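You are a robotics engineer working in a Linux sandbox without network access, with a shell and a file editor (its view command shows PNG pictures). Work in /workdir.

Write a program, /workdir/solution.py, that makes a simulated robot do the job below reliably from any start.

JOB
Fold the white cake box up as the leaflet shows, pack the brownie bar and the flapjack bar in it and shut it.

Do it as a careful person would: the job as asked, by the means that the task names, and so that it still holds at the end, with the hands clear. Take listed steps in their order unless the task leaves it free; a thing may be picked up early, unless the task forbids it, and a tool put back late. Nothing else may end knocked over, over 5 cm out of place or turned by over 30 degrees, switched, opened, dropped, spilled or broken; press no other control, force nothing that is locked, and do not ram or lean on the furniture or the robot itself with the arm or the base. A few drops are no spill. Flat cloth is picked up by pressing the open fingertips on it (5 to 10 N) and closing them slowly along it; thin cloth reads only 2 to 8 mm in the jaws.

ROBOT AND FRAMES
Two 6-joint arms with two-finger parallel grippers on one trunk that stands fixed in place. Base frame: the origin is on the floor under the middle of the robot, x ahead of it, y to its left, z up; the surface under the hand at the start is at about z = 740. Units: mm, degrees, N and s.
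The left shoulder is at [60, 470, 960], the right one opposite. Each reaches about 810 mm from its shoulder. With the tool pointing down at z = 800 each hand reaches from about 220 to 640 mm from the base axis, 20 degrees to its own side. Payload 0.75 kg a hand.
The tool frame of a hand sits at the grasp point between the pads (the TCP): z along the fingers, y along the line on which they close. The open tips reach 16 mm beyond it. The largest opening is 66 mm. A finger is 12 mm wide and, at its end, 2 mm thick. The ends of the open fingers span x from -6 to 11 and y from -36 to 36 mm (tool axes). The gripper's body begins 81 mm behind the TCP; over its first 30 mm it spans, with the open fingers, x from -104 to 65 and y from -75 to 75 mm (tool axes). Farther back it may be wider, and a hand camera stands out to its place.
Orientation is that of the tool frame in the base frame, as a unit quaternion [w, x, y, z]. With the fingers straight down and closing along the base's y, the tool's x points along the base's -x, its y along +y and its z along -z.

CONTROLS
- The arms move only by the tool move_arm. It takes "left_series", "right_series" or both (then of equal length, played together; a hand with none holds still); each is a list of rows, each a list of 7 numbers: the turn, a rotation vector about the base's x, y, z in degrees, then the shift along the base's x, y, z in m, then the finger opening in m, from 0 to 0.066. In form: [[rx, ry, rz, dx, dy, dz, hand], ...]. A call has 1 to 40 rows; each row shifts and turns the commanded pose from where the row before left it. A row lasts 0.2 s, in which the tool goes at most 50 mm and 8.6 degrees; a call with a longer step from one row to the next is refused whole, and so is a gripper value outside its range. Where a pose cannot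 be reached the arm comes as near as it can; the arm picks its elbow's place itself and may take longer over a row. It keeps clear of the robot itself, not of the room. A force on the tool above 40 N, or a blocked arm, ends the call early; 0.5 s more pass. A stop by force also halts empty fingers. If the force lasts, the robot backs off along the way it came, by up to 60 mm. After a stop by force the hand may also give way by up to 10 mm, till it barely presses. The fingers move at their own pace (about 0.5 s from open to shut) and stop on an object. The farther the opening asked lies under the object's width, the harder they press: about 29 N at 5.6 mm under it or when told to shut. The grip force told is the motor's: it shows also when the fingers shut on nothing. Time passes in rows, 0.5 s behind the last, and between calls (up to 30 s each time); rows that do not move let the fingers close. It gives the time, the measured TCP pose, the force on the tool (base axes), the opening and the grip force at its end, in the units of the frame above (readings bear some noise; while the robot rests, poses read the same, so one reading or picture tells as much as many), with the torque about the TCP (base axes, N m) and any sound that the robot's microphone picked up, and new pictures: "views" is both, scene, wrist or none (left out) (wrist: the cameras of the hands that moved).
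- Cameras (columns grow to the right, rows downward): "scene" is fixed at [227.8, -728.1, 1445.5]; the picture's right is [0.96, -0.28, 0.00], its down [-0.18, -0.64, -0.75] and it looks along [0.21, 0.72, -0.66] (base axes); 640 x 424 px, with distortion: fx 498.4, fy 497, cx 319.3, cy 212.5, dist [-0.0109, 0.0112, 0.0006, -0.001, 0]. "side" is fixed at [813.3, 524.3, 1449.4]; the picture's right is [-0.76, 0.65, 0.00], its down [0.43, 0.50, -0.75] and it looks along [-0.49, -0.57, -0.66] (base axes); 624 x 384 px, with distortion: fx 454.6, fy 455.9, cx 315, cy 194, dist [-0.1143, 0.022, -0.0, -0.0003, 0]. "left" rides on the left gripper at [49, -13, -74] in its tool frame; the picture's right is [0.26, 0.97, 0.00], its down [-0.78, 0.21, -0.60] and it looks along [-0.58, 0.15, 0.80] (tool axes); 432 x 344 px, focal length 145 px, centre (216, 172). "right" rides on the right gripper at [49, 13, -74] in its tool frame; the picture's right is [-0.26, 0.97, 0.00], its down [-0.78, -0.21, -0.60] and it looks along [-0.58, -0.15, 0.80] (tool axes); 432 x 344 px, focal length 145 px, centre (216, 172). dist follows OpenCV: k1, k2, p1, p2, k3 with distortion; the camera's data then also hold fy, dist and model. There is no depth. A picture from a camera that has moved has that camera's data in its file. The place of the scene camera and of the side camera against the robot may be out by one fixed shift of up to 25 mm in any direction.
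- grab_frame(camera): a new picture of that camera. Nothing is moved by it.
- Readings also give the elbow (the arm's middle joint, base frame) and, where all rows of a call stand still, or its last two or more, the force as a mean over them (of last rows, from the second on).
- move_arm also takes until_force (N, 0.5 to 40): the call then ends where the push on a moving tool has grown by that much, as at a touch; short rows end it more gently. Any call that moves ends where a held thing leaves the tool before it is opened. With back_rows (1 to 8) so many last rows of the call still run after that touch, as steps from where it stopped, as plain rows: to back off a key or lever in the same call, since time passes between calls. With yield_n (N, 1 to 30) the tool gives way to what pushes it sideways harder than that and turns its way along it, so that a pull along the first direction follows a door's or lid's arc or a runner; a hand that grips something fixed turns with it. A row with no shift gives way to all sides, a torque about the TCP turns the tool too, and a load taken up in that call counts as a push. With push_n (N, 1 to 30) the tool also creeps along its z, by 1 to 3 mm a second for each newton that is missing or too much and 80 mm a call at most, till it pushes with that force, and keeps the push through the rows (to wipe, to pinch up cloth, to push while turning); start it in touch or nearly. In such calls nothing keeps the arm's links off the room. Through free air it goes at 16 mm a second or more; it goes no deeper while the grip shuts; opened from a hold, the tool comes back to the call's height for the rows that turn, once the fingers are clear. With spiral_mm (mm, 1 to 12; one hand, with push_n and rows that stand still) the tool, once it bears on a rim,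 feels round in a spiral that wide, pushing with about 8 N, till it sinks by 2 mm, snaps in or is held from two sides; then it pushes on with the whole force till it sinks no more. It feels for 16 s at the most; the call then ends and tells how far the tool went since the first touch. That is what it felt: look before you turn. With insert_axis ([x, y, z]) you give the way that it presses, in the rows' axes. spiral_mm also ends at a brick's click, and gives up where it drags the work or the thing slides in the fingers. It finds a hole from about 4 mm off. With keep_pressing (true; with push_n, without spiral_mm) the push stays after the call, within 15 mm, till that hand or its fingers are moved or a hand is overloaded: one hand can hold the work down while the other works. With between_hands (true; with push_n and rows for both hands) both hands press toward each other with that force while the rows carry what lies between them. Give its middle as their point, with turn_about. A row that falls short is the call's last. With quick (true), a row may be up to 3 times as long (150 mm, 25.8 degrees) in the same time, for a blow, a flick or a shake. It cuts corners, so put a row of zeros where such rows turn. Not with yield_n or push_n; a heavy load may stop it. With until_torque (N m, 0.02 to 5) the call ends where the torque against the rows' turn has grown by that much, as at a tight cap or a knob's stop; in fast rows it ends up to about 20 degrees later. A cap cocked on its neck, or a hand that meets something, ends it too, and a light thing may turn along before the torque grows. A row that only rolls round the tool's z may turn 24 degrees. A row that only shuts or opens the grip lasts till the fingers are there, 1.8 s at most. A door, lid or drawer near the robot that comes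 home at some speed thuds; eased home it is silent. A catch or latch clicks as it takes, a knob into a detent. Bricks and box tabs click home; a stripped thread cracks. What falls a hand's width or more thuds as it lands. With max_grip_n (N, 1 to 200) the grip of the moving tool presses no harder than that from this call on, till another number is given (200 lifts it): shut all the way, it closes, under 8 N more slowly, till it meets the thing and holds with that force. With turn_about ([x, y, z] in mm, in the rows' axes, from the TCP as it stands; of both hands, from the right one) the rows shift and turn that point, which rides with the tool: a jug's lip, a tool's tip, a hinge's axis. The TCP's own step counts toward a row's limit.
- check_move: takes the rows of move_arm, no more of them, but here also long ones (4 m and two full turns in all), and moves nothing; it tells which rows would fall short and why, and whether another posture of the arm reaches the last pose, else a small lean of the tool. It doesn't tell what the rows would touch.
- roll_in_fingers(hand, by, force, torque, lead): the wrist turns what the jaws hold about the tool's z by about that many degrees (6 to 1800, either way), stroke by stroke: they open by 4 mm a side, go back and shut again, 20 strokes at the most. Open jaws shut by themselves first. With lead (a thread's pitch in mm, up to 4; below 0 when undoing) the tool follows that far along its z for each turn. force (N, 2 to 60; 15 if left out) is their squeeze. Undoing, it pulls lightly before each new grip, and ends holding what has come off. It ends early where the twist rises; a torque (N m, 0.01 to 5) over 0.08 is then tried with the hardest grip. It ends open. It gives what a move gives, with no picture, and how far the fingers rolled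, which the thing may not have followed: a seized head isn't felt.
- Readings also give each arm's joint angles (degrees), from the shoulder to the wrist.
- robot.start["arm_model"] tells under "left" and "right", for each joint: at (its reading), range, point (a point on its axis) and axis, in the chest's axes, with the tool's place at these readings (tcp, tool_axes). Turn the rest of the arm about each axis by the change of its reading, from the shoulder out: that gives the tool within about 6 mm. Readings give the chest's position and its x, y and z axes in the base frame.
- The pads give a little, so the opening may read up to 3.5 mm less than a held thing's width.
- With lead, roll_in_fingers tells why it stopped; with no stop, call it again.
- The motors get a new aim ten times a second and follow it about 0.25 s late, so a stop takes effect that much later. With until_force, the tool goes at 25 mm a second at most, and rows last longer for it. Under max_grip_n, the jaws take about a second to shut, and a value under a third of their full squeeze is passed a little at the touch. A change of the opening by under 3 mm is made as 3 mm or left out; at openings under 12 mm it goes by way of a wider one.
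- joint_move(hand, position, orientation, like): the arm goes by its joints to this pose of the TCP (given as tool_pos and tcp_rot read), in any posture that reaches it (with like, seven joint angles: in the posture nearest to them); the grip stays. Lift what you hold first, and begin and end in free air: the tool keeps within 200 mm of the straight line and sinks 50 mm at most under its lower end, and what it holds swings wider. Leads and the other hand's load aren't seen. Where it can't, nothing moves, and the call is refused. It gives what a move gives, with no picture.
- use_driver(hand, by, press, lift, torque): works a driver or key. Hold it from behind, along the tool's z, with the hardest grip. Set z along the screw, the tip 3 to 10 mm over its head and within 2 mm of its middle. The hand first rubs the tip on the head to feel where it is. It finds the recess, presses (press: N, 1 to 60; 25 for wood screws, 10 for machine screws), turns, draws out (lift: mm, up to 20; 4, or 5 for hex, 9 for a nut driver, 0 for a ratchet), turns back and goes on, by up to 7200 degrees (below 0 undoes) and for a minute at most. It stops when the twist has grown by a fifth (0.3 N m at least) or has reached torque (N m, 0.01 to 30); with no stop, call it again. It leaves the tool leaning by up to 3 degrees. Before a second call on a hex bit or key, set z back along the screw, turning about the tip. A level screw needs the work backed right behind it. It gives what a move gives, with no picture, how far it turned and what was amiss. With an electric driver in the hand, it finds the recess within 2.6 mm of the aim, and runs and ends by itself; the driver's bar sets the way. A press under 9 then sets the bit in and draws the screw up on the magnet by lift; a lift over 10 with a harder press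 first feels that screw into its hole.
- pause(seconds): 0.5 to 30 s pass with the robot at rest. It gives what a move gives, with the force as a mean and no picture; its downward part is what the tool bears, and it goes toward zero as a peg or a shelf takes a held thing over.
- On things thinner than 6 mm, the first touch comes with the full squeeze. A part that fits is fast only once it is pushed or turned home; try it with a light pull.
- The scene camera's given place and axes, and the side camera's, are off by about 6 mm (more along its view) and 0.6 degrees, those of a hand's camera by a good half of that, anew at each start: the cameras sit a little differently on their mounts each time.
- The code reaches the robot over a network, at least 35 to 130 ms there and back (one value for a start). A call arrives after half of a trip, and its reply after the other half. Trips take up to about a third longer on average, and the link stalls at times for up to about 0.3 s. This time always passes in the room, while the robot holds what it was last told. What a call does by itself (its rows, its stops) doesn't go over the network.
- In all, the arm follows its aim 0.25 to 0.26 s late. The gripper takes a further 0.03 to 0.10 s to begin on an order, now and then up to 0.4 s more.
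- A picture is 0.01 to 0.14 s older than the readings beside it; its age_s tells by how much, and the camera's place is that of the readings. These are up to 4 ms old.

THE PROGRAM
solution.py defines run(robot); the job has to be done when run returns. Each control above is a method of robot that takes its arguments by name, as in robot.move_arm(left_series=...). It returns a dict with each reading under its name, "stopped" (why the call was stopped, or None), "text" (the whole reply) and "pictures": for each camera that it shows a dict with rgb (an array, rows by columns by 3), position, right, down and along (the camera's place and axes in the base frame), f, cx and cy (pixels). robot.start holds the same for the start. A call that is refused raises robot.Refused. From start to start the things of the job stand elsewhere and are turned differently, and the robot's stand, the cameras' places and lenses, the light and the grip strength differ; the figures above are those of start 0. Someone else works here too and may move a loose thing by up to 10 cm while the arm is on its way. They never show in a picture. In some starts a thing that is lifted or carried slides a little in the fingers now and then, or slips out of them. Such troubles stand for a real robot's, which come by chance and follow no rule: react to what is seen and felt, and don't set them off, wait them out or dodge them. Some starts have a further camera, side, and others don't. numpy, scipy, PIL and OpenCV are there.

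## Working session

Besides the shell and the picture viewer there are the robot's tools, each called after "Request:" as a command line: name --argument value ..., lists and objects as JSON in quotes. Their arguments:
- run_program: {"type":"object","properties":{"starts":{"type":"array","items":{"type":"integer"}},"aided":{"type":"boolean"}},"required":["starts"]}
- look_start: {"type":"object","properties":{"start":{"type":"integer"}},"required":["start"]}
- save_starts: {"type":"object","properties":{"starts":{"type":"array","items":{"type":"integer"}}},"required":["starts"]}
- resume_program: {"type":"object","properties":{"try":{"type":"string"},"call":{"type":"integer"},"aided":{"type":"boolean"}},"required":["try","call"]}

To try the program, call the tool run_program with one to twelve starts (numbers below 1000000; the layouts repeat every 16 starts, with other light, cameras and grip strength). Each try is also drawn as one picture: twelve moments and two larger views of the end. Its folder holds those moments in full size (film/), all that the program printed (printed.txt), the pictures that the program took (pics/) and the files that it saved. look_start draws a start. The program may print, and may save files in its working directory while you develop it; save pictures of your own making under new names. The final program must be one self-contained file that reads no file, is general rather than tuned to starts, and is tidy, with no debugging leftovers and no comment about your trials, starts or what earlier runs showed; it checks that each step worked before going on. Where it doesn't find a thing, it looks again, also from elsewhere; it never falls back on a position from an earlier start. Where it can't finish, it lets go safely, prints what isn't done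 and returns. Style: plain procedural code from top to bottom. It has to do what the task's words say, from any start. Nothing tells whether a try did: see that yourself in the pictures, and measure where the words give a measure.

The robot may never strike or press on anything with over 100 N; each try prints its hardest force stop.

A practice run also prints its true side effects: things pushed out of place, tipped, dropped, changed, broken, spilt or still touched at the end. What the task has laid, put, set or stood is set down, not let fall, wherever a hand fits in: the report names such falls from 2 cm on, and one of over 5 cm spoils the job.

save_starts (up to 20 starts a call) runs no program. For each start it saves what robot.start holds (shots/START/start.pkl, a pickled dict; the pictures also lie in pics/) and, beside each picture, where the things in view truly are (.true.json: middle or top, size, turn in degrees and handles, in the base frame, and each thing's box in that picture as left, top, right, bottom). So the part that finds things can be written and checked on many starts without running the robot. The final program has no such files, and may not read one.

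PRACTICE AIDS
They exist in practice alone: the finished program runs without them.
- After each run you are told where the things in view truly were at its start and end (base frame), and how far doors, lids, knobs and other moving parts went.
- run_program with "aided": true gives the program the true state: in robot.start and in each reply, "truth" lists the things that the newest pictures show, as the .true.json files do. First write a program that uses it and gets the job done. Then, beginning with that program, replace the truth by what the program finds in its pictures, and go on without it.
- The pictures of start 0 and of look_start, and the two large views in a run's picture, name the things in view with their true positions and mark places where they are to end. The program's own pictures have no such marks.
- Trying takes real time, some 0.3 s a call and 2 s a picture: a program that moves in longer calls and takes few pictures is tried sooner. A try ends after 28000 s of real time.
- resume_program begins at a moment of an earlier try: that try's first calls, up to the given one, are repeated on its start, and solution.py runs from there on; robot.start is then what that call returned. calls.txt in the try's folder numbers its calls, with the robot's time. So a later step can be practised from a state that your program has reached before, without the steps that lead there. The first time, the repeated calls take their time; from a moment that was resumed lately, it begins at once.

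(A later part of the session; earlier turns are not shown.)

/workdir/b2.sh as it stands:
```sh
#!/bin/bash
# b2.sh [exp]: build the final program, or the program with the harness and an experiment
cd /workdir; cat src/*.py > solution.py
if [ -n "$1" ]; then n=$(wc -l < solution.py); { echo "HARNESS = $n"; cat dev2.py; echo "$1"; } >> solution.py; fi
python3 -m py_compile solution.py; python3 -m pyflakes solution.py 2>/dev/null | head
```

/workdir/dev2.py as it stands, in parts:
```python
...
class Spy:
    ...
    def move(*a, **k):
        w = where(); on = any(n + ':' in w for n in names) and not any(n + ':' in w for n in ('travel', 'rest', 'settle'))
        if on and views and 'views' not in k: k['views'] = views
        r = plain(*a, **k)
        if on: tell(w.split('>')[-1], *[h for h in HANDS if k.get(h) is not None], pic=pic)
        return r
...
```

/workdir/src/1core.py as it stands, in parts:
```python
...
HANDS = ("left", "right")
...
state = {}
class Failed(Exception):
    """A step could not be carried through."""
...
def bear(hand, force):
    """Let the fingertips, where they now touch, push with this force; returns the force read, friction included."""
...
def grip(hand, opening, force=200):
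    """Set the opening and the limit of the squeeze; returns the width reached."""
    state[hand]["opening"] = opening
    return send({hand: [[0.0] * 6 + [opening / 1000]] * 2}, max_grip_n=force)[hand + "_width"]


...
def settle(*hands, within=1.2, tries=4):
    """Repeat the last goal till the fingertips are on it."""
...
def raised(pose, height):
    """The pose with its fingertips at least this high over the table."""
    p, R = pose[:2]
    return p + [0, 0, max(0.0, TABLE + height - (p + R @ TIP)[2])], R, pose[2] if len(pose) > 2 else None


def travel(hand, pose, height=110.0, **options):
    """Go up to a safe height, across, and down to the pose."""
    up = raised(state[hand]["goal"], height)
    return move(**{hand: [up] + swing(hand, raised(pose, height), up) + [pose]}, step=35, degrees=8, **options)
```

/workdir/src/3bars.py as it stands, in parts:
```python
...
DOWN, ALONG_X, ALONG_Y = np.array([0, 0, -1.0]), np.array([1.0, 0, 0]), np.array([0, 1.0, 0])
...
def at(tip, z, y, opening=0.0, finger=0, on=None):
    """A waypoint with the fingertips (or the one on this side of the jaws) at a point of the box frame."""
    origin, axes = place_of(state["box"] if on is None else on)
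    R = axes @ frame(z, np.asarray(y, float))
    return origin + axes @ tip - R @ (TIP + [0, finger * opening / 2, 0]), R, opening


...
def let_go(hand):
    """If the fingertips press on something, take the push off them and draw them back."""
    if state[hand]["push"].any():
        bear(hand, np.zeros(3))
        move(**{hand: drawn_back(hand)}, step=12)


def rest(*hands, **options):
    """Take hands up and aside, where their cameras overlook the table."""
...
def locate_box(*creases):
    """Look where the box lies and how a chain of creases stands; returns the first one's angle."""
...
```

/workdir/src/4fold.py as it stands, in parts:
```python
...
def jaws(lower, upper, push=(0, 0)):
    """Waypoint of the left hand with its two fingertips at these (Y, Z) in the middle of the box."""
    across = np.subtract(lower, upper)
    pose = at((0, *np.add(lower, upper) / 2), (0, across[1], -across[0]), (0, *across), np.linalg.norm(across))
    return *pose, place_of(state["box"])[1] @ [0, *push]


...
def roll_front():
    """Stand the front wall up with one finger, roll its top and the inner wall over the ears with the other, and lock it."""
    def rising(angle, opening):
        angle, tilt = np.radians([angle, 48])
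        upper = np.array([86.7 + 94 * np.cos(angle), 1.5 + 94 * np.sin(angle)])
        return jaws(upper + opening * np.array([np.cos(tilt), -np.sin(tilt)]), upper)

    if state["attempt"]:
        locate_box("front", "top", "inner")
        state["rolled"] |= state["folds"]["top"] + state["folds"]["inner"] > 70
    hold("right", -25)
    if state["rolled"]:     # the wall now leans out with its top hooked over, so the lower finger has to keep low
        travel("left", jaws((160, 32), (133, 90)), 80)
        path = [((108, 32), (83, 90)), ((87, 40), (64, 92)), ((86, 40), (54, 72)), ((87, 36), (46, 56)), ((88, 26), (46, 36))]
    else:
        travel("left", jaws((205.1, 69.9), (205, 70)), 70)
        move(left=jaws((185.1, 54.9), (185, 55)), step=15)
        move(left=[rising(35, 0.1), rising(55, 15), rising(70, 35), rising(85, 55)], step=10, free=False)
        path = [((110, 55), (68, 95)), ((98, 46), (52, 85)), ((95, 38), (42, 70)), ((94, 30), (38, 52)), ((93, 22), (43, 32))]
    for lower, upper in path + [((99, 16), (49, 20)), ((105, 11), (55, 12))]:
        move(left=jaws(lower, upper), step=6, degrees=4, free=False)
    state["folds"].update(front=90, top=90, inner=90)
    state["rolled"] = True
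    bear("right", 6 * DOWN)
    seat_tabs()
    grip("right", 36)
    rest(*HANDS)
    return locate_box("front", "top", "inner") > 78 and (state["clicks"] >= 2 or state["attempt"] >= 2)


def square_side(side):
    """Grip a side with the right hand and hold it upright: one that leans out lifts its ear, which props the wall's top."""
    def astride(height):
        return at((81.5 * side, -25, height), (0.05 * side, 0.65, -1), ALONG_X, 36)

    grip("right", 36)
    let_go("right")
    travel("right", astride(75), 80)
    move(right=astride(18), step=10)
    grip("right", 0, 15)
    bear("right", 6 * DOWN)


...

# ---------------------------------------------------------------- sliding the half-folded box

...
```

```bash
cd /workdir && cat src/3bars.py; grep -n "def seat_tabs" -A32 src_076/4fold.py; ls runs | tail -20
```

```text
# ---------------------------------------------------------------- poses and looks

DOWN, ALONG_X, ALONG_Y = np.array([0, 0, -1.0]), np.array([1.0, 0, 0]), np.array([0, 1.0, 0])
BARS = ("brownie", "flapjack")
# Fingertips, finger direction and closing direction of the right hand's calibration poses.
SURVEY = [((330, -180, 90), (0.2, 0.8, -1), (0, 1, 0)), ((420, -220, 130), (-0.5, 0.7, -1), (1, 0, 0)),
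          ((400, -80, 100), (0, 0, -1), (1, 0, 0)), ((330, 20, 90), (0.4, -0.2, -1), (1, 1, 0)),
          ((370, -160, 100), (-0.5, -0.5, -1), (-1, 0, 0)), ((420, -80, 160), (-0.5, 0.7, -1), (-1, -1, 0)),
          ((380, 20, 160), (0.6, 0.4, -1), (-1, -1, 0)), ((350, -190, 160), (0.6, -0.6, -1), (-1, -1, 0)),
          ((330, -280, 230), (0, 0.15, -1), (0, 1, 0))]
# For each part of the work: the place of the box at which the arms reach best, the span of y in which they still
# reach, and the points of the box frame that need bare table under them (the card's corners, the hands' low parts).
FRONT_END = [(135, 144), (79, 202), (0, 215)]
LID_END = [(-135, -144), (-122, -279), (122, -279), (-61, -348), (61, -348)]
WORK = {"sides": ((390, -100), (-140, -70), FRONT_END + LID_END + [(170, -55), (175, -222), (165, -305)]),
        "front": ((390, -10), (-30, 20), FRONT_END + LID_END + [(175, 222)]),
        "lid": ((390, 100), (75, 120), LID_END + [(-55, 70), (55, 70), (160, -268), (0, -480)])}


def at(tip, z, y, opening=0.0, finger=0, on=None):
    """A waypoint with the fingertips (or the one on this side of the jaws) at a point of the box frame."""
    origin, axes = place_of(state["box"] if on is None else on)
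    R = axes @ frame(z, np.asarray(y, float))
    return origin + axes @ tip - R @ (TIP + [0, finger * opening / 2, 0]), R, opening


def mirrored(hand, tip, z, y):
    """A pose given for the right hand, as it is for this hand."""
    flip = np.array([1, 1 if hand == "right" else -1, 1])
    return flip * tip, flip * z, flip * y * flip[1]


def drawn_back(hand):
    """Waypoints that draw the fingers back the way they point."""
    p, R = state[hand]["goal"]
    return [(p + [0, 0, 8], R, None), (p + [0, 0, 30] - 60 * R[:, 2], R, None)]


def let_go(hand):
    """If the fingertips press on something, take the push off them and draw them back."""
    if state[hand]["push"].any():
        bear(hand, np.zeros(3))
        move(**{hand: drawn_back(hand)}, step=12)


def rest(*hands, **options):
    """Take hands up and aside, where their cameras overlook the table."""
    ways = {}
    for hand in hands:
        let_go(hand)
        up = raised(state[hand]["goal"], 130)
        ways[hand] = [up] + swing(hand, at(*mirrored(hand, (340, -340, 175), (0, 0.85, -1), ALONG_Y), 66, on=BASE), up)
    return move(**ways, step=35, degrees=8, **options)


def look():
    return [view for camera in ("scene", *HANDS) for view in views_in(take_readings(state["robot"].grab_frame(camera=camera)))]


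def calibrate(poses):
    """Find the flat blank, the errors of the arms and cameras from pictures of it, and the bare table round it."""
    overview, views = views_in(rest(*HANDS, views="both")), []
    for hand in HANDS:
        for pose in poses:
            way = swing(hand, at(*mirrored(hand, *pose), 66, on=(0, -30, 0)))
            views += views_in(move(**{hand: way}, step=35, degrees=8, views="wrist"))
        overview += views_in(rest(hand, views="wrist"))
    state["box"] = search_blank(overview + views)[1]
    fit_box(overview, (20, 14, 9, 5), calibrate=True)
    agreeing = fit_box(overview + views, (20, 14, 9, 5, 3, 3), calibrate=True)
    for hand in HANDS:
        state[hand]["goal"] = true_pose(state[hand], state[hand]["q"])
    bars = [search_bar(overview, name) for name in BARS]
    map_table(overview + views, [to_base(state["box"], corners) for _, _, corners in PANELS.values()]
              + [to_base(pose, BAR_OUTLINE) for score, pose in bars if score > 0.3])
    return np.sum(agreeing < 25) <= len(agreeing) // 5


def choose_places():
    """Settle where the box is to lie for each part of the work."""
    for part, (best, (low, high), points) in WORK.items():
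        places = np.array(list(itertools.product(range(best[0], best[0] + 16, 5), range(low, high + 1, 5))))
        lacking = np.maximum(10 - room_at(places[:, None] + np.array(points)), 0)
        state[part] = np.array([*places[np.argmin((lacking ** 2).sum(1) + 0.1 * ((places - best) ** 2).sum(1))], 0.0])
    return True


def locate_box(*creases):
    """Look where the box lies and how a chain of creases stands; returns the first one's angle."""
    views = look()
    if creases:
        read_creases(views, creases)
    fit_box(views, (14, 8, 4, 3), creases)
    covers = [cover_of([view], [state["box"]]) for view in views]
    if np.median([table / (card + table + 0.05) for card, table in covers]) > 0.09 + 0.02 * state["attempt"]:
        raise Failed("the box isn't where it was")
    return state["folds"][creases[0]] if creases else None


def find_box_again():
    """Search for the box round its last place, and keep the pose that more of its edges agree with."""
    views, fits = look(), []
    for state["box"] in (state["box"], search_box(views)):
        fits.append((fit_box(views, (14, 8, 4, 3)).sum(), *state["box"]))
    state["box"] = np.array(max(fits)[1:])


def lies_at(pose, within, degrees):
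    return np.all(np.abs(state["box"] - pose) < [within, within, degrees])


# ---------------------------------------------------------------- the bars

BAR_GRIP = 4.0      # N, well under what dents cake


def overlook(point):
    """A picture from the left hand, as nearly over this point as it reaches with ease."""
    shoulder = state["left"]["point"][1][:2]
    tip = shoulder + (point[:2] - shoulder) * min(0.95, 560 / np.linalg.norm(point[:2] - shoulder))
    return views_in(travel("left", at((*tip, 130), (0.1, -0.15, -1), ALONG_Y, 66, on=BASE), 130, views="wrist"))


def find_bar(name, views):
    """Pose of a bar, from these pictures if they show it clearly, or else from over the likely places."""
    score, pose = search_bar(views, name)
    for point in (pose, state["box"], (350, 300), (550, 250), (500, 0)):
        if score > 0.55:
            break
        score, pose = max((score, pose), search_bar(overlook(np.array(point)), name), key=lambda match: match[0])
    if score < 0.4:
        raise Failed("the %s bar isn't seen" % name)
    return pose


def over_bar(pose, height, lean, opening=66):
    """Waypoint of a hand across a bar, with a lean across and along it."""
    return at((0, 0, height), (lean[0], -lean[1], -1), ALONG_X, opening, on=pose)


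def plan_carry(pose, goals):
    """The hand, the way round and the lean with which a bar and one of the goals are reached."""
    for hand, across, along in itertools.product(HANDS, (0, 0.12, -0.12), (0, 0.3, 0.55, 0.85)):
        def rolls(places):
            found = [(place, [posture(hand, over_bar(place, height, (across, along))) for height in (5, 75)])
                     for place in places]
            return [(abs(q[0][5] - 0.5), place) for place, q in found if all(a is not None and a[2] > 0.4 for a in q)]

        ends = [rolls([place + [0, 0, half] for place in places for half in (0, 180)]) for places in ([pose], goals)]
        if all(ends):
            return (hand, *(min(end, key=lambda option: option[0])[1] for end in ends), (across, along))
    return None


def holds_bar(hand):
    return 34 < state[hand]["width"] < 50


def set_down(hand, goal, lean, height, floor):
    """Carry the bar in the fingers to a pose at this height, and lower it onto what lies there."""
    up = raised(state[hand]["goal"], height)
    move(**{hand: [up] + [raised(step, height) for step in swing(hand, over_bar(goal, height, lean, 0), up)]}, step=20)
    settle(hand, within=2)
    if not holds_bar(hand):
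        raise Failed("a bar slipped out of the fingers")
    move(**{hand: over_bar(goal, 4 + floor, lean, 0)}, step=6, free=False)


def carry_bar(name, pose, goals, floor=0.0, height=15.0):
    """Pick a bar up lightly and set it down at a goal.

    One that is out of reach is only drawn nearer, and nothing is done if it isn't found under the hand."""
    for _ in range(4):
        plan = plan_carry(pose, goals)
        if plan is None:
            fetch_bar(pose)
            return
        hand, pose, goal, lean = plan
        hover = over_bar(pose, 36, lean)
        if np.linalg.norm(hover[0] - state[hand]["goal"][0]) > 40:
            rest(HANDS[hand == "left"])
            travel(hand, hover, 90)
        score, seen = search_bar(views_in(move(**{hand: swing(hand, hover)}, views="wrist")), name, pose)
        if score < 0.4:
            return
        seen[2] = pose[2] + (seen[2] - pose[2] + 90) % 180 - 90
        shift, pose = np.abs(seen - pose), seen
        if shift.max() < 8:
            break
    else:
        return
    move(**{hand: over_bar(pose, 28, lean)})
    settle(hand, within=2)
    move(**{hand: over_bar(pose, 5, lean)}, step=8)
    grip(hand, 0, BAR_GRIP)
    if holds_bar(hand):
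        try:
            set_down(hand, goal, lean, height, floor)
        except Failed:
            if holds_bar(hand):
                set_down(hand, pose, lean, height, 0)
            raise
    grip(hand, 55 if floor else 66)
    move(**{hand: raised(state[hand]["goal"], 80)}, step=12)


def fetch_bar(pose):
    """Draw a bar that is too far off to be gripped toward the left arm, with the fingertips lightly on its near end."""
    shoulder = np.array([*state["left"]["point"][1][:2], TABLE])
    spot = min((to_base(pose, (0, end, 0)) - shoulder for end in (-37, 37)), key=np.linalg.norm)
    away, far = unit(spot), np.linalg.norm(spot)

    def fingers(distance, height, press=0.0):
        z = DOWN + np.interp(distance, (560, 680, 720, 745), (0.3, 0.7, 1.0, 1.3)) * away
        return *at((*(shoulder + distance * away)[:2], height), z, np.cross(away, DOWN), on=BASE), press * DOWN

    rest("right")
    travel("left", fingers(far, 45), 110)
    move(left=fingers(far, 28))
    settle("left", within=2)
    pull = [fingers(far - way, BAR[2], min(4.0, 2.0 + 0.5 * state["attempt"])) for way in range(0, 91, 15)]
    move(left=[fingers(far, BAR[2])] + pull + [fingers(far - 90, 45)], step=5, free=False)


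def hindrance(poses, other, margin):
    """For each pose of a bar, how far it reaches into the work's room, toward the other bar or off the bare table."""
    corners = np.array([to_base(pose, BAR_OUTLINE) for pose in poses])
    depth = 0
    for box, across, ahead in ((state["box"], 160, 225), (state["front"], 190, 285)):
        local = from_base(box, corners)
        depth = np.maximum(depth, np.minimum(across - np.abs(local[..., 0]), ahead - local[..., 1]).max(1) + margin)
    if not margin:
        return depth
    crowding = np.maximum(115 - np.linalg.norm(poses[:, :2] - other[:2], axis=1), 0)
    return depth + 3 * crowding + 3 * np.maximum(15 - room_at(corners).min(1), 0)


def clear_bars():
    """Put the bars that lie where the box is worked on aside, and bring far ones within reach."""
    spots = np.array(list(itertools.product(range(280, 641, 15), range(60, 401, 15), (90, 60, 120, 30, 150))), float)
    spots = spots[np.abs(np.linalg.norm(spots[:, :2] - state["left"]["point"][1][:2], axis=1) - 450) < 170]
    for _ in range(6):
        views = views_in(rest(*HANDS, views="both"))
        bars = {name: find_bar(name, views) for name in BARS}
        for name, other in (BARS, BARS[::-1]):
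            costs = hindrance(spots, bars[other], 12)
            best = np.argsort(costs + np.linalg.norm((spots - [450, 320, 90]) * [0.03, 0.03, 0.02], axis=1))[:3]
            if hindrance([bars[name]], bars[other], 0)[0] > costs[best].max() or not plan_carry(bars[name], spots[best]):
                carry_bar(name, bars[name], spots[best])
                break
        else:
            break
    rest(*HANDS)


# ---------------------------------------------------------------- sliding the flat blank

def slide(goal, spots):
    """Press the shut fingers on spots of the card and slide it to a pose."""
    leans = {"left": (0.1, -0.45, -1), "right": (0, 0.1, -1)}

    def fingers(pose, height, force=(0, 0, 0)):
        return {hand: (*at((*to_base(pose, (*spot, 0))[:2], height), leans[hand], ALONG_Y, on=BASE), force)
                for hand, spot in spots.items()}

    start = state["box"].copy()
    for hand, pose in fingers(start, 30).items():
        travel(hand, pose)
    locate_box()
    start = state["box"].copy()
    move(**fingers(start, 12), step=8)
    move(**fingers(start, 2), step=5, free=False)
    # A short way is lost in the joints' give, so it is made longer by a detour.
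    middle = (start + goal) / 2 + [0, 25 * (np.linalg.norm((goal - start)[:2]) < 40), 0]
    path = [fingers(start, 2, 14 * DOWN)]
    for a, b in ((start, middle), (middle, goal)):
        count = int(np.abs((b - a) / [12, 12, 3]).max()) + 2
        path += [fingers(pose, 2, 6 * unit([*(b - a)[:2], 0]) + 14 * DOWN) for pose in np.linspace(a, b, count)[1:]]
    move(**{hand: [poses[hand] for poses in path + [fingers(goal, 3), fingers(goal, 12)]] for hand in spots}, free=False)
    state["box"] = goal.copy()
    move(**fingers(goal, 70), step=15)


def bring_blank():
    """Slide the flat blank to its first work place, with the bars out of its way."""
    clear_bars()
    locate_box()
    if not lies_at(state["sides"], 10, 3):
        box = state["box"]
        spots = [(0, y) for y in range(165, -286, -15) if to_base(box, (0, y, 0))[0] > min(285, box[0] - 1)]
        way, shoulder = np.linspace(box, state["sides"], 21), state["left"]["point"][1]
        beyond = np.array([np.linalg.norm((to_base(pose, (*spots[0], 0)) - shoulder)[:2]) - 645 for pose in way])
        if beyond[0] > 0:
            slide(box + [*unit((state["sides"] - box)[:2]) * (beyond[0] + 30), 0], {"right": (0, 0)})
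        else:
            slide(way[beyond <= 0][-1], {"left": spots[0], "right": spots[-1]})
        rest(*HANDS)
        locate_box()
    return lies_at(state["sides"], 10 + state["attempt"], 3 + 0.4 * state["attempt"])
212:def seat_tabs():
213-    """Pinch the inner wall against the front wall, then push it down till its tabs click into the floor."""
214-    def astride(y, height, tilt, opening=0):
215-        return at((0, y, height), (0, np.tan(np.radians(tilt)), -1), ALONG_Y, opening)
216-
217-    def rim(x, height, press=0.0):
218-        return *at((x, 82, height), DOWN, ALONG_X), press * DOWN
219-
220-    for _ in range(6):
221-        grip("left", 45)
222-        move(left=astride(81, 14, 10, 45), free=False)
223-        grip("left", 0)
224-        move(left=astride(82, 15, -2), degrees=2, free=False)
225-        if state["left"]["width"] < 11:
226-            break
227-    if not 5 < state["left"]["width"] < 11:
228-        raise Failed("the inner wall doesn't lie against the front wall")
229-    grip("left", 0, 12)
230-    move(left=[(*astride(83, 12, 0), 20 * DOWN), (*astride(83, 5, 0), 24 * DOWN)], step=2, free=False)
231-    bear("left", np.zeros(3))
232-    grip("left", 30)
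233-    move(left=[astride(82, 75, 0, 30), rim(0, 75)], step=15)
234-    for x in (0, -45, 45):
235-        move(left=rim(x, 66))
236-        move(left=[rim(x, 57), rim(x, 55, 20)], step=4, free=False)
237-        move(left=[rim(x, 57), rim(x, 68)], step=4, free=False)
238-        if state["clicks"] >= 2:
239-            break
240-
241-
242-def on_front(height, opening=0.0, tipped=0.0):
243-    """Waypoint of the left fingers astride the front wall, with the box tipped over its front edge."""
244-    R = turn([-np.radians(tipped), 0, 0])
076_start17
076_start23
076_start24
076_start27
076_start32
076_start35
076_start36
076_start37
076_start38
076_start57
077_start17
077_start37
077_start38
077_start43
077_start47
077_start54
078_start43
079_start47
080_start43
081_start43
```

```bash
cd /workdir && python3 - <<'EOF'
import re
s=open('src/4fold.py').read()
a=s.index('def square_side(side):'); b=s.index('# ---------------------------------------------------------------- sliding the half-folded box')
new='''def press_rim():
    """Press the front wall's top down with the right fingertips, beside the left hand."""
    def fingers(x, y, height, press=0.0):
        z = (0.8, 0.35, -1)
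        return *at((x, y, height), z, -np.cross(z, ALONG_Y)), press * DOWN

    let_go("right")
    travel("right", fingers(-120, -10, 110))
    move(right=fingers(-62, 80, 70), step=15)
    settle("right", within=1.5)
    move(right=[fingers(-62, 80, 57), fingers(-62, 80, 55, 24)], step=4, free=False)
    move(right=[fingers(-62, 80, 57), fingers(-64, 80, 72)], step=4, free=False)
    move(right=fingers(-120, -10, 110), step=15)
    rest("right")


def seat_tabs():
    """Pinch the inner wall against the front wall, then push it down till its tabs click into the floor."""
    def astride(y, height, tilt, opening=0, x=0):
        return at((x, y, height), (0, np.tan(np.radians(tilt)), -1), ALONG_Y, opening)

    def rim(x, height, press=0.0):
        return *at((x, 82, height), DOWN, ALONG_X), press * DOWN

    for _ in range(6):
        grip("left", 45)
        move(left=astride(81, 14, 10, 45), free=False)
        grip("left", 0)
        move(left=astride(82, 15, -2), degrees=2, free=False)
        if state["left"]["width"] < 11:
            break
    if not 5 < state["left"]["width"] < 11:
        raise Failed("the inner wall doesn't lie against the front wall")
    grip("left", 0, 12)
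    if STROKE:
        move(left=[(*astride(83, 12, 0), 20 * DOWN), (*astride(83, 5, 0), 24 * DOWN)], step=2, free=False)
    bear("left", np.zeros(3))
    if state["clicks"] < 2:
        grip("left", 16)
        move(left=astride(83, 25, 0, 16, 40), step=8, free=False)
        grip("left", 0, 4)
        press_rim()
    grip("left", 30)
    move(left=[raised(state["left"]["goal"], 75), rim(0, 75)], step=15)
    for x in (0, -45, 45):
        move(left=rim(x, 66))
        move(left=[rim(x, 57), rim(x, 55, 20)], step=4, free=False)
        move(left=[rim(x, 57), rim(x, 68)], step=4, free=False)
        if state["clicks"] >= 2:
            break


STROKE = True


'''
s=s[:a]+new+s[b:]
s=s.replace('''    grip("right", 36)
    rest(*HANDS)
    return locate_box("front", "top", "inner")''','''    rest(*HANDS)
    return locate_box("front", "top", "inner")''')
open('src/4fold.py','w').write(s)
EOF
./b2.sh "def run(robot): trace('seat_tabs','press_rim'); G['ATTEMPTS']=1; go(robot, ('077_start43', 16), last=17)"; grep -E "STEP 1[5-7]" runs/077_start43/out.txt | cut -c1-200
```

```text
STEP 15 lift_flap IW ok call 278 t=573 cpu=0 peak 35 l lift_flap:1025 | IW=14
STEP 16 raise_front ok call 291 t=592 cpu=1 peak 23 r raise_front:1140>dwell:268 | 
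STEP 17 roll_front FAILED call 658 t=1147 cpu=17 peak 37 l roll_front:1170>seat_tabs:1199 | 
```

Request:
resume_program --try "077_start43" --call 291 --aided true

```text
start 43: the program ran to its end; ended at 671 s after 55 calls; force stops 0; side effects: none; picture: runs/082_start43/film.png
truly, at the start (base frame, mm): white cake box middle [358.0, -59.0, 741.0], turned 158.0 degrees; brownie bar middle [312.0, 265.0, 749.0], turned 131.0 degrees; white cake box inside top [358.0, -61.0, 743.0], turned 158.0 degrees; flapjack bar middle [596.0, 224.0, 749.0], turned 161.0 degrees; white cake box right side middle [258.0, -18.0, 741.0], turned to -0.0 degrees (shut 90.0, open 0.0); white cake box back wall middle [315.0, -164.0, 741.0], turned to -0.0 degrees (shut 90.0, open 0.0); white cake box left side middle [459.0, -101.0, 741.0], turned to -0.0 degrees (shut 90.0, open 0.0); white cake box front wall middle [402.0, 45.0, 741.0], turned to -0.0 degrees (shut 90.0, open 0.0); white cake box wall top middle [413.0, 73.0, 741.0], turned to -0.0 degrees (shut 90.0, open 0.0); white cake box right back ear middle [216.0, -122.0, 741.0], turned to 0.0 degrees (shut 90.0, open 0.0); white cake box right front ear middle [301.0, 86.0, 741.0], turned to -0.0 degrees (shut 90.0, open 0.0); white cake box left back ear middle [416.0, -205.0, 741.0], turned to 0.0 degrees (shut 90.0, open 0.0); white cake box left front ear middle [501.0, 3.0, 741.0], turned to -0.0 degrees (shut 90.0, open 0.0); white cake box inner wall middle [424.0, 100.0, 741.0], turned to -0.0 degrees (shut 90.0, open 0.0); white cake box lid middle [274.0, -264.0, 741.0], turned to -0.0 degrees (shut 90.0, open 0.0); white cake box right lid wing middle [183.0, -230.0, 741.0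], turned to 0.0 degrees (shut 90.0, open 0.0)
truly, at the end (base frame, mm): white cake box middle [399.0, -25.0, 742.0], turned 178.0 degrees; brownie bar middle [446.0, 314.0, 749.0], turned 90.0 degrees; white cake box inside top [399.0, -26.0, 743.0], turned 178.0 degrees; flapjack bar middle [548.0, 360.0, 749.0], turned 91.0 degrees; white cake box lid flap middle [388.0, -349.0, 742.0], turned to 0.2 degrees (shut 90.0, open 0.0); white cake box lid middle [391.0, -246.0, 741.0], turned to 0.0 degrees (shut 90.0, open 0.0); white cake box right lid wing middle [294.0, -246.0, 742.0], turned to 0.1 degrees (shut 90.0, open 0.0); white cake box left lid wing middle [489.0, -253.0, 742.0], turned to 0.0 degrees (shut 90.0, open 0.0); white cake box back wall middle [395.0, -138.0, 741.0], turned to -0.0 degrees (shut 90.0, open 0.0); white cake box right back ear middle [344.0, -109.0, 767.0], turned to 84.3 degrees (shut 90.0, open 0.0); white cake box left back ear middle [449.0, -107.0, 769.0], turned to 94.3 degrees (shut 90.0, open 0.0); white cake box wall top middle [402.0, 59.0, 795.0], turned to 83.1 degrees (shut 90.0, open 0.0); white cake box right front ear middle [350.0, 60.0, 767.0], turned to 89.6 degrees (shut 90.0, open 0.0); white cake box front wall middle [402.0, 62.0, 768.0], turned to 89.5 degrees (shut 90.0, open 0.0); white cake box inner wall middle [401.0, 55.0, 769.0], turned to 96.1 degrees (shut 90.0, open 0.0); white cake box right side middle [318.0, -22.0, 768.0], turned to 91.4 degrees (shut 90.0, open 0.0)
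truly, parts that move: white cake box right side turns from 90 (shut) to 0 (open) degrees: -0 at the start, -0 to 91.5 on the way, 91.4 at the end; white cake box back wall turns from 90 (shut) to 0 (open) degrees: -0 at the start, -0 to 0.1 on the way, -0 at the end; white cake box left side turns from 90 (shut) to 0 (open) degrees: -0 at the start, -0 to 89 on the way, 89 at the end; white cake box front wall turns from 90 (shut) to 0 (open) degrees: -0 at the start, -0 to 90.5 on the way, 89.5 at the end; white cake box wall top turns from 90 (shut) to 0 (open) degrees: -0 at the start, -0 to 83.1 on the way, 83.1 at the end; white cake box right back ear turns from 90 (shut) to 0 (open) degrees: 0 at the start, 0 to 85.9 on the way, 84.3 at the end; white cake box right front ear turns from 90 (shut) to 0 (open) degrees: -0 at the start, -0 to 90.2 on the way, 89.6 at the end; white cake box left back ear turns from 90 (shut) to 0 (open) degrees: 0 at the start, 0 to 94.3 on the way, 94.3 at the end
```

```bash
cd /workdir && cut -c1-230 runs/082_start43/out.txt
```

```text
  #305 seat_tabs:1201 L tip=[ 0.9 78.6 21.1] miss=[ 0.9 -2.4  7.1] F=[-16.  20.   4.] w=45 g=0.8 dbox [2.9 0.3 0.7] RS=91 LS=88 RFE=90 LFE=89 RBE=86 LBE=94 FW=88 WT=77 IW=72
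  #306 grip seat_tabs:1202 10.70 22.60
  #308 seat_tabs:1203 L tip=[ 3.2 81.6 21.1] miss=[ 3.2 -0.4  6.1] F=[ 17. -19.  -5.] w=8 g=22.6 dbox [ 3.9 -1.7 -0.3] FW=90 WT=63 IW=116
  #309 grip seat_tabs:1208 8.70 11.90
  #311 seat_tabs:1210 L tip=[-3.7 84.3  3.1] miss=[-3.7  1.3 -1.9] F=[  8. -10.  26.] w=9 g=9.9 dbox [2.9 0.3 0.7] WT=66 IW=114
  #315 seat_tabs:1214 L tip=[38.5 81.4 28.4] miss=[-1.5 -1.6  3.4] F=[-21.  17.   2.] w=16 g=1.7 dbox [ 3.9  0.3 -0.3] WT=62 IW=105
  #316 grip seat_tabs:1215 11.40 2.60
  #319 let_go:721 R tip=[ -0.9 -64.1  82.1] miss=[-0.  -5.3 -4.4] F=[ 9.  9. -7.] w=0 g=18.3 dbox [ 6.9  2.3 -0.3] RBE=84 WT=64 IW=111
  #322 press_rim:1183 R tip=[-59.6  83.3  74. ] miss=[2.4 3.3 4. ] F=[ -4. -16.   3.] w=0 g=17.8 dbox [ 7.9  2.3 -0.3] WT=66 IW=114
  HEARD 326 click, click roll_front:1170>seat_tabs:1216>press_rim:1185
  #327 press_rim:1185 R tip=[-61.   80.4  56.6] miss=[1.  0.4 1.6] F=[ 4. 16. 26.] w=0 g=18.1 dbox [ 7.9  2.3 -0.3] WT=80 IW=100
  #329 press_rim:1186 R tip=[-65.4  80.7  71.6] miss=[-1.4  0.7 -0.4] F=[ 3.  3. -8.] w=0 g=17.8 dbox [ 7.9  2.3 -0.3] 
  #331 press_rim:1187 R tip=[-119.7  -11.1  107.6] miss=[ 0.3 -1.1 -2.4] F=[ 2. 11. -6.] w=0 g=17.9 dbox [ 8.9  2.3 -0.3] 
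  #335 seat_tabs:1218 L tip=[ 1.4 83.2 78.9] miss=[1.4 1.2 3.9] F=[ 17. -20.  -3.] w=0 g=18.2 dbox [ 8.9  2.3 -0.3] 
  #337 seat_tabs:1220 L tip=[ 0.  82.5 69.1] miss=[0.  0.5 3.1] F=[ 3. -4.  7.] w=0 g=18.6 dbox [ 8.9  2.3 -0.3] 
  #339 seat_tabs:1221 L tip=[ 0.2 82.5 56.8] miss=[0.2 0.5 1.8] F=[ 3. -4. 26.] w=0 g=17.6 dbox [ 8.9  2.3 -0.3] WT=82 IW=97
  #341 seat_tabs:1222 L tip=[-0.  83.1 65.9] miss=[-0.   1.1 -2.1] F=[-3.  1. -8.] w=0 g=17.9 dbox [ 8.9  1.3 -0.3] 
  #345 located [395.1 -25.3  -1.9] dbox [ 3.9  0.3 -0.1] bare 0.000 FW 85/90 WT 83/83 IW 89/96 | 
STEP 17 roll_front ok call 346 t=670 cpu=1 peak 31 r roll_front:1170>seat_tabs:1216>press_rim:1185 | 
END RS=91 LS=89 RFE=90 LFE=90 RBE=84 LBE=94 FW=90 WT=83 IW=96 BW=-0 LID=0 RW=0 LW=0 LF=0 [ 35. 340.   9.] [135. 390.   9.]
```

```bash
cd /workdir && grep -n "RETRY roll_front 1" -B12 -A14 runs/077_start43/out.txt | cut -c1-200; ./b2.sh "def run(robot):
    pr = G['press_rim']
    G['press_rim'] = lambda: pr() if state['attempt'] else None
    trace('roll_front', views='wrist'); G['ATTEMPTS']=2; go(robot, ('077_start43', 16), last=17)"
```

```text
76-  #254 ear RFE 85/88
77-STEP 13 fold_ear -1 1 ok call 255 t=540 cpu=1 peak 23 r fold_ear:1110 | RS=91 RFE=88
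78-  #259 located [390.7 -26.   -1.6] dbox [2.3 1.  0.6] bare 0.000 | 
79-STEP 14 lift_flap IW ok call 267 t=559 cpu=0 peak 31 l lift_flap:1034 | IW=8
80-  #271 located [390.4 -26.8  -1.6] dbox [2.6 1.8 0.6] bare 0.013 | 
81-STEP 15 lift_flap IW ok call 278 t=573 cpu=0 peak 35 l lift_flap:1025 | IW=14
82-  #281 located [390.3 -26.3  -1.6] dbox [2.7 1.3 0.6] bare 0.000 FW -1/-0 | 
83-  #290 located [390.1 -26.3  -1.7] dbox [2.9 0.3 0.7] bare 0.004 FW 45/45 | FW=45 IW=16
84-STEP 16 raise_front ok call 291 t=592 cpu=1 peak 23 r raise_front:1140>dwell:268 | 
85-  #305 grip seat_tabs:1186 10.50 22.80
86-  #307 grip seat_tabs:1192 8.80 12.10
87-  #326 located [389.  -27.9  -1. ] dbox [3.  0.9 0. ] bare 0.000 FW 55/50 WT 56/44 IW 90/66 | LFE=90 FW=50 WT=44 IW=66
88:  RETRY roll_front 1
89-  #329 located [389. -28.  -1.] dbox [ 3.  1. -0.] bare 0.000 FW 53/50 WT 29/44 IW 90/66 | 
90-  #333 located [388.5 -28.   -0.9] dbox [ 3.5  1.  -0.1] bare 0.000 | LS=90
91-  #350 grip seat_tabs:1186 43.50 23.10
92-  #354 grip seat_tabs:1186 42.20 20.60
93-  #358 grip seat_tabs:1186 40.30 22.50
94-  #362 grip seat_tabs:1186 40.30 23.20
95-  #366 grip seat_tabs:1186 40.50 22.90
96-  #370 grip seat_tabs:1186 40.10 22.80
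97-  PRINT Cut short: the inner wall doesn't lie against the front wall
98-  #375 grip back_off:1429 0.00 17.20
99-  SEARCH [388.5 -28.   -0.9] -> [388.5 -40.    0.3]
100-  #385 located [390.2 -38.5  -0.1] dbox [2.8 0.5 0.1] bare 0.004 | FW=52 WT=31
101-  #397 located [389.  -15.3   0.2] dbox [ 3.   0.3 -0.2] bare 0.003 | RBE=84 LBE=90
102-  RETRY roll_front 2
```

Request:
resume_program --try "077_start43" --call 291 --aided true

```text
start 43: the program ran to its end; ended at 749 s after 143 calls; force stops 0; side effects: none; picture: runs/083_start43/film.png
truly, at the start (base frame, mm): white cake box middle [358.0, -59.0, 741.0], turned 158.0 degrees; brownie bar middle [312.0, 265.0, 749.0], turned 131.0 degrees; white cake box inside top [358.0, -61.0, 743.0], turned 158.0 degrees; flapjack bar middle [596.0, 224.0, 749.0], turned 161.0 degrees; white cake box right side middle [258.0, -18.0, 741.0], turned to -0.0 degrees (shut 90.0, open 0.0); white cake box back wall middle [315.0, -164.0, 741.0], turned to -0.0 degrees (shut 90.0, open 0.0); white cake box left side middle [459.0, -101.0, 741.0], turned to -0.0 degrees (shut 90.0, open 0.0); white cake box front wall middle [402.0, 45.0, 741.0], turned to -0.0 degrees (shut 90.0, open 0.0); white cake box wall top middle [413.0, 73.0, 741.0], turned to -0.0 degrees (shut 90.0, open 0.0); white cake box right back ear middle [216.0, -122.0, 741.0], turned to 0.0 degrees (shut 90.0, open 0.0); white cake box right front ear middle [301.0, 86.0, 741.0], turned to -0.0 degrees (shut 90.0, open 0.0); white cake box left back ear middle [416.0, -205.0, 741.0], turned to 0.0 degrees (shut 90.0, open 0.0); white cake box left front ear middle [501.0, 3.0, 741.0], turned to -0.0 degrees (shut 90.0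, open 0.0); white cake box inner wall middle [424.0, 100.0, 741.0], turned to -0.0 degrees (shut 90.0, open 0.0); white cake box lid middle [274.0, -264.0, 741.0], turned to -0.0 degrees (shut 90.0, open 0.0); white cake box right lid wing middle [183.0, -230.0, 741.0], turned to 0.0 degrees (shut 90.0, open 0.0)
truly, at the end (base frame, mm): white cake box middle [395.0, -36.0, 742.0], turned 179.0 degrees; brownie bar middle [446.0, 314.0, 749.0], turned 90.0 degrees; white cake box inside top [395.0, -38.0, 743.0], turned 179.0 degrees; flapjack bar middle [548.0, 360.0, 749.0], turned 91.0 degrees; white cake box lid flap middle [389.0, -360.0, 742.0], turned to 0.2 degrees (shut 90.0, open 0.0); white cake box lid middle [391.0, -257.0, 741.0], turned to -0.0 degrees (shut 90.0, open 0.0); white cake box right lid wing middle [293.0, -259.0, 742.0], turned to 0.1 degrees (shut 90.0, open 0.0); white cake box left lid wing middle [488.0, -262.0, 742.0], turned to 0.0 degrees (shut 90.0, open 0.0); white cake box back wall middle [393.0, -149.0, 742.0], turned to 0.0 degrees (shut 90.0, open 0.0); white cake box right back ear middle [342.0, -120.0, 767.0], turned to 85.7 degrees (shut 90.0, open 0.0); white cake box left back ear middle [445.0, -119.0, 767.0], turned to 92.0 degrees (shut 90.0, open 0.0); white cake box wall top middle [397.0, 84.0, 787.0], turned to 28.5 degrees (shut 90.0, open 0.0); white cake box inner wall middle [397.0, 63.0, 804.0], turned to 66.1 degrees (shut 90.0, open 0.0); white cake box front wall middle [397.0, 67.0, 762.0], turned to 51.9 degrees (shut 90.0, open 0.0); white cake box right front ear middle [345.0, 49.0, 767.0], turned to 88.3 degrees (shut 90.0, open 0.0); white cake box right side middle [314.0, -34.0, 768.0],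 turned to 91.2 degrees (shut 90.0, open 0.0)
truly, parts that move: white cake box right side turns from 90 (shut) to 0 (open) degrees: -0 at the start, -0 to 91.5 on the way, 91.2 at the end; white cake box back wall turns from 90 (shut) to 0 (open) degrees: -0 at the start, -0 to -0 on the way, 0 at the end; white cake box left side turns from 90 (shut) to 0 (open) degrees: -0 at the start, -0 to 92 on the way, 91.9 at the end; white cake box front wall turns from 90 (shut) to 0 (open) degrees: -0 at the start, -0 to 90.5 on the way, 51.9 at the end; white cake box wall top turns from 90 (shut) to 0 (open) degrees: -0 at the start, -0 to 76.9 on the way, 28.5 at the end; white cake box right back ear turns from 90 (shut) to 0 (open) degrees: 0 at the start, 0 to 85.9 on the way, 85.7 at the end; white cake box right front ear turns from 90 (shut) to 0 (open) degrees: -0 at the start, -0 to 90.1 on the way, 88.3 at the end; white cake box left back ear turns from 90 (shut) to 0 (open) degrees: 0 at the start, 0 to 94.2 on the way, 92 at the end
```

```bash
cd /workdir && grep -A40 "RETRY roll_front 1" runs/083_start43/out.txt | cut -c1-200; cat t11.py | head -40; ls runs/083_start43/pics | tail -70 | tr '\n' ' '
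```

```text
  RETRY roll_front 1
  #355 located [390.1 -27.1  -1.5] dbox [ 2.9  0.1 -0.5] bare 0.000 FW 57/52 WT 28/43 IW 90/66 | 
  #359 located [389.6 -27.1  -1.4] dbox [ 3.4  0.1 -0.6] bare 0.000 | 
  #361 hold:995 R tip=[  6.9 -27.4  16.8] miss=[ 6.9 -2.4  0.8] F=[-2. -2.  3.] w=0 g=18.2 dbox [ 3.4  0.1 -0.6] 
  #364 hold:997 R tip=[  2.8 -23.2   7. ] miss=[2.8 1.8 5. ] F=[-5. -3. 10.] w=0 g=17.8 dbox [6.4 0.1 0.4] LS=92
  #369 roll_front:1166 L tip=[ 1.7 96.4 59.4] miss=[ 1.7  0.9 -1.6] F=[-11.   8.   6.] w=63 g=0.4 dbox [ 6.4 -0.9  0.4] FW=55
  #371 roll_front:1166 L tip=[ 3.  77.2 67.8] miss=[3.  1.7 1.8] F=[-3.  5. -9.] w=57 g=0.7 dbox [ 6.4 -0.9  0.4] LBE=92 FW=88
  #373 roll_front:1166 L tip=[ 2.3 71.8 60.6] miss=[2.3 1.8 4.6] F=[ 1.  2. -8.] w=46 g=1.1 dbox [ 6.4 -0.9  0.4] 
  #375 roll_front:1166 L tip=[ 1.9 67.6 46.5] miss=[1.9 1.1 0.5] F=[-10.  13.   4.] w=46 g=1.0 dbox [ 6.4 -0.9  0.4] 
  #377 roll_front:1166 L tip=[ 2.2 66.1 34.5] miss=[ 2.2 -0.9  3.5] F=[-13.  17.   3.] w=43 g=0.6 dbox [ 6.4 -0.9  0.4] FW=90 WT=48 IW=73
  #379 roll_front:1166 L tip=[ 0.8 73.9 19.4] miss=[ 0.8 -0.1  1.4] F=[-14.  18.   2.] w=50 g=1.1 dbox [ 6.4 -0.9  0.4] FW=70 WT=44 IW=66
  #381 roll_front:1166 L tip=[ 1.3 79.6 12.8] miss=[ 1.3 -0.4  1.3] F=[-13.  18.   3.] w=50 g=0.1 dbox [ 6.4 -0.9  0.4] FW=65
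  #385 seat_tabs:1201 L tip=[ 0.4 80.9 13.1] miss=[ 0.4 -0.1 -0.9] F=[-16.  24.   1.] w=46 g=2.7 dbox [ 5.4 -1.9  0.4] FW=74 IW=69
  #386 grip seat_tabs:1202 43.50 22.60
  #388 seat_tabs:1203 L tip=[ 0.4 82.8 14.5] miss=[ 0.4  0.8 -0.5] F=[ 18. -20. -10.] w=43 g=22.7 dbox [ 5.4 -1.9  0.4] FW=64 WT=19 IW=91
  #391 seat_tabs:1201 L tip=[ 2.7 80.9 17.9] miss=[ 2.7 -0.1  3.9] F=[-16.  24.   6.] w=44 g=2.9 dbox [ 5.4 -1.9  0.4] FW=74 WT=35 IW=65
  #392 grip seat_tabs:1202 42.20 22.50
  #394 seat_tabs:1203 L tip=[ 2.6 82.9 19.7] miss=[2.6 0.9 4.7] F=[ 11. -12.  -8.] w=42 g=22.1 dbox [ 5.4 -1.9  0.4] FW=65 WT=17 IW=80
  #397 seat_tabs:1201 L tip=[ 1.7 81.2 15.2] miss=[1.7 0.2 1.2] F=[-16.  24.   4.] w=45 g=0.8 dbox [ 5.4 -1.9  0.4] FW=74 WT=32 IW=63
  #398 grip seat_tabs:1202 40.10 22.90
  #400 seat_tabs:1203 L tip=[ 1.5 82.2 16.9] miss=[1.5 0.2 1.9] F=[ 16. -19.  -8.] w=40 g=21.7 dbox [ 5.4 -1.9  0.4] FW=66 WT=15 IW=77
  #403 seat_tabs:1201 L tip=[ 2.9 81.4 15.7] miss=[2.9 0.4 1.7] F=[-16.  24.   3.] w=45 g=0.2 dbox [ 5.4 -1.9  0.4] FW=73 WT=30 IW=65
  #404 grip seat_tabs:1202 40.00 22.30
  #406 seat_tabs:1203 L tip=[ 2.8 83.4 16.9] miss=[2.8 1.4 1.9] F=[ 16. -19.  -8.] w=40 g=21.4 dbox [ 5.4 -1.9  0.4] FW=66 WT=16 IW=77
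  #409 seat_tabs:1201 L tip=[ 2.4 81.3 15.5] miss=[2.4 0.3 1.5] F=[-16.  24.   3.] w=45 g=0.8 dbox [ 5.4 -1.9  0.4] FW=74 WT=30 IW=65
  #410 grip seat_tabs:1202 40.00 23.00
  #412 seat_tabs:1203 L tip=[ 2.2 81.8 17.1] miss=[ 2.2 -0.2  2.1] F=[ 16. -18.  -8.] w=40 g=22.7 dbox [ 5.4 -1.9  0.4] FW=67 WT=15 IW=76
  #415 seat_tabs:1201 L tip=[ 2.3 81.6 15.9] miss=[2.3 0.6 1.9] F=[-17.  24.   4.] w=45 g=0.6 dbox [ 5.4 -1.9  0.4] FW=73 WT=29 IW=66
  #416 grip seat_tabs:1202 39.80 22.30
  #418 seat_tabs:1203 L tip=[ 2.3 82.9 17.3] miss=[2.3 0.9 2.3] F=[ 17. -19.  -7.] w=39 g=22.1 dbox [ 5.4 -1.9  0.4] FW=66 WT=15 IW=76
  PRINT Cut short: the inner wall doesn't lie against the front wall
  #422 grip back_off:1454 0.00 17.70
  SEARCH [389.6 -27.1  -1.4] -> [393.6 -39.1  -1.4]
STEP 17 roll_front FAILED call 428 t=739 cpu=4 peak 35 l roll_front:1170>seat_tabs:1221 | FW=52 WT=28 IW=66
END RS=91 LS=92 RFE=88 LFE=92 RBE=86 LBE=92 FW=52 WT=28 IW=66 BW=0 LID=-0 RW=0 LW=0 LF=0 [ 45. 351.   9.] [146. 399.   9.]
exec(open('lg2.py').read())
V=load(sys.argv[1]); rows=[]
for n in map(int,sys.argv[2:]):
    vs=[vs for m,vs in groups(V) if m==n][0]; nxt=[V[k] for k in sorted(V) if k[0]>n]
    state['folds']=(nxt or vs)[0]['folds']; state['box']=(nxt or vs)[0]['est']; print(state['box'],vs[0]['box'],vs[0]['ang'],{k:round(a) for k,a in state['folds'].items()})
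    ims=[]
    for v in vs:
        ot=over_table(v,camera_pose(v))>0
        v['rgb'][v['table']]*=[.6,1,.6]; v['rgb'][v['pale']&ot]*=[.8,.8,1]; im=draw(v,1.2); ims.append(np.pad(im,((0,520-im.shape[0]),(0,0),(0,0))))
    rows.append(np.hstack(ims))
cv2.imwrite('v/a.png',np.vstack(rows))
422_scene.json 422_scene.png 423_left.json 423_left.png 424_scene.json 424_scene.png 425_left.json 425_left.png 426_scene.json 426_scene.png 427_left.json 427_left.png 428_scene.json 428_scene.png 431_left.json 431_left.png 432_scene.json 432_scene.png 434_left.json 434_left.png 435_scene.json 435_scene.png 437_left.json 437_left.png 438_scene.json 438_scene.png 440_left.json 440_left.png 441_scene.json 441_scene.png 443_left.json 443_left.png 444_scene.json 444_scene.png 446_left.json 446_left.png 447_scene.json 447_scene.png 449_left.json 449_left.png 450_scene.json 450_scene.png 452_left.json 452_left.png 453_scene.json 453_scene.png 455_left.json 455_left.png 456_scene.json 456_scene.png 458_left.json 458_left.png 459_scene.json 459_scene.png 461_left.json 461_left.png 462_scene.json 462_scene.png 464_left.json 464_left.png 465_scene.json 465_scene.png 472_scene.json 472_scene.png 473_left.json 473_left.png 474_right.json 474_right.png 475_scene.json 475_scene.png 
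```

```bash
cd /workdir && python3 - <<'EOF'
s=open('src/4fold.py').read()
old=s[s.index('    if state["rolled"]:     # the wall now'):s.index('    state["folds"].update(front=90, top=90, inner=90)')]
new='''    if state["rolled"]:     # the wall now leans out with its top hooked over, so the lower finger keeps low and close to it
        travel("left", jaws((160, 32), (133, 90)), 80)
        path = [(108, 32, 83, 90), (87, 40, 64, 92), (86, 40, 54, 72), (87, 36, 46, 56), (88, 26, 46, 36),
                (88, 18, 50, 22), (89, 14, 56, 13), (94, 17, 61, 11)]
    else:
        travel("left", jaws((205.1, 69.9), (205, 70)), 70)
        move(left=jaws((185.1, 54.9), (185, 55)), step=15)
        move(left=[rising(35, 0.1), rising(55, 15), rising(70, 35), rising(85, 55)], step=10, free=False)
        path = [(110, 55, 68, 95), (98, 46, 52, 85), (95, 38, 42, 70), (94, 30, 38, 52), (93, 22, 43, 32),
                (99, 16, 49, 20), (105, 11, 55, 12), (103.2, 17.9, 58.8, 10.1)]
    for tips in path:
        move(left=jaws(tips[:2], tips[2:]), step=6, degrees=4, free=False)
'''
s=s.replace(old,new)
old=s[s.index('    for _ in range(6):\n        grip("left", 45)'):s.index('    if not 5 < state["left"]["width"] < 11:')]
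new='''    for _ in range(6):
        grip("left", 0)
        move(left=astride(82, 15, -2), degrees=2, free=False)
        if state["left"]["width"] < 11:
            break
        grip("left", 45)
        move(left=astride(81, 14, 10, 45), free=False)
'''
s=s.replace(old,new)
open('src/4fold.py','w').write(s)
EOF
./b2.sh "def run(robot):
    pr = G['press_rim']
    G['press_rim'] = lambda: pr() if state['attempt'] else None
    trace('roll_front'); G['ATTEMPTS']=2; go(robot, ('077_start43', 16), last=17)"
```

```text
(no output)
```

Request:
resume_program --try "077_start43" --call 291 --aided true

```text
start 43: the program ran to its end; ended at 779 s after 160 calls; force stops 0; side effects: none; picture: runs/084_start43/film.png
truly, at the start (base frame, mm): white cake box middle [358.0, -59.0, 741.0], turned 158.0 degrees; brownie bar middle [312.0, 265.0, 749.0], turned 131.0 degrees; white cake box inside top [358.0, -61.0, 743.0], turned 158.0 degrees; flapjack bar middle [596.0, 224.0, 749.0], turned 161.0 degrees; white cake box right side middle [258.0, -18.0, 741.0], turned to -0.0 degrees (shut 90.0, open 0.0); white cake box back wall middle [315.0, -164.0, 741.0], turned to -0.0 degrees (shut 90.0, open 0.0); white cake box left side middle [459.0, -101.0, 741.0], turned to -0.0 degrees (shut 90.0, open 0.0); white cake box front wall middle [402.0, 45.0, 741.0], turned to -0.0 degrees (shut 90.0, open 0.0); white cake box wall top middle [413.0, 73.0, 741.0], turned to -0.0 degrees (shut 90.0, open 0.0); white cake box right back ear middle [216.0, -122.0, 741.0], turned to 0.0 degrees (shut 90.0, open 0.0); white cake box right front ear middle [301.0, 86.0, 741.0], turned to -0.0 degrees (shut 90.0, open 0.0); white cake box left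 back ear middle [416.0, -205.0, 741.0], turned to 0.0 degrees (shut 90.0, open 0.0); white cake box left front ear middle [501.0, 3.0, 741.0], turned to -0.0 degrees (shut 90.0, open 0.0); white cake box inner wall middle [424.0, 100.0, 741.0], turned to -0.0 degrees (shut 90.0, open 0.0); white cake box lid middle [274.0, -264.0, 741.0], turned to -0.0 degrees (shut 90.0, open 0.0); white cake box right lid wing middle [183.0, -230.0, 741.0], turned to 0.0 degrees (shut 90.0, open 0.0)
truly, at the end (base frame, mm): white cake box middle [371.0, 26.0, 742.0], turned 127.0 degrees; brownie bar middle [446.0, 314.0, 749.0], turned 90.0 degrees; white cake box inside top [369.0, 25.0, 743.0], turned 127.0 degrees; flapjack bar middle [548.0, 360.0, 749.0], turned 91.0 degrees; white cake box left lid wing middle [249.0, -186.0, 742.0], turned to 1.4 degrees (shut 90.0, open 0.0); white cake box right front ear middle [407.0, 118.0, 767.0], turned to 88.5 degrees (shut 90.0, open 0.0); white cake box right side middle [322.0, 91.0, 768.0], turned to 91.6 degrees (shut 90.0, open 0.0); white cake box wall top middle [466.0, 98.0, 787.0], turned to 40.4 degrees (shut 90.0, open 0.0); white cake box inner wall middle [445.0, 82.0, 796.0], turned to 74.4 degrees (shut 90.0, open 0.0); white cake box front wall middle [453.0, 88.0, 763.0], turned to 52.2 degrees (shut 90.0, open 0.0); white cake box left back ear middle [337.0, -64.0, 769.0], turned to 93.8 degrees (shut 90.0, open 0.0); white cake box lid middle [193.0, -106.0, 742.0], turned to -0.0 degrees (shut 90.0, open 0.0); white cake box lid flap middle [111.0, -168.0, 741.0], turned to 0.2 degrees (shut 90.0, open 0.0); white cake box left side middle [420.0, -39.0, 768.0], turned to 89.4 degrees (shut 90.0, open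 0.0); white cake box back wall middle [280.0, -41.0, 742.0], turned to -0.1 degrees (shut 90.0, open 0.0); white cake box right back ear middle [274.0, 19.0, 767.0], turned to 92.3 degrees (shut 90.0, open 0.0)
truly, parts that move: white cake box right side turns from 90 (shut) to 0 (open) degrees: -0 at the start, -0 to 91.8 on the way, 91.6 at the end; white cake box back wall turns from 90 (shut) to 0 (open) degrees: -0 at the start, -3.5 to 4.3 on the way, -0.1 at the end; white cake box left side turns from 90 (shut) to 0 (open) degrees: -0 at the start, -0 to 90 on the way, 89.4 at the end; white cake box front wall turns from 90 (shut) to 0 (open) degrees: -0 at the start, -0 to 90.6 on the way, 52.2 at the end; white cake box wall top turns from 90 (shut) to 0 (open) degrees: -0 at the start, -0 to 76.5 on the way, 40.4 at the end; white cake box right back ear turns from 90 (shut) to 0 (open) degrees: 0 at the start, 0 to 106.9 on the way, 92.3 at the end; white cake box right front ear turns from 90 (shut) to 0 (open) degrees: -0 at the start, -0 to 91.1 on the way, 88.5 at the end; white cake box left back ear turns from 90 (shut) to 0 (open) degrees: 0 at the start, 0 to 94.2 on the way, 93.8 at the end
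```

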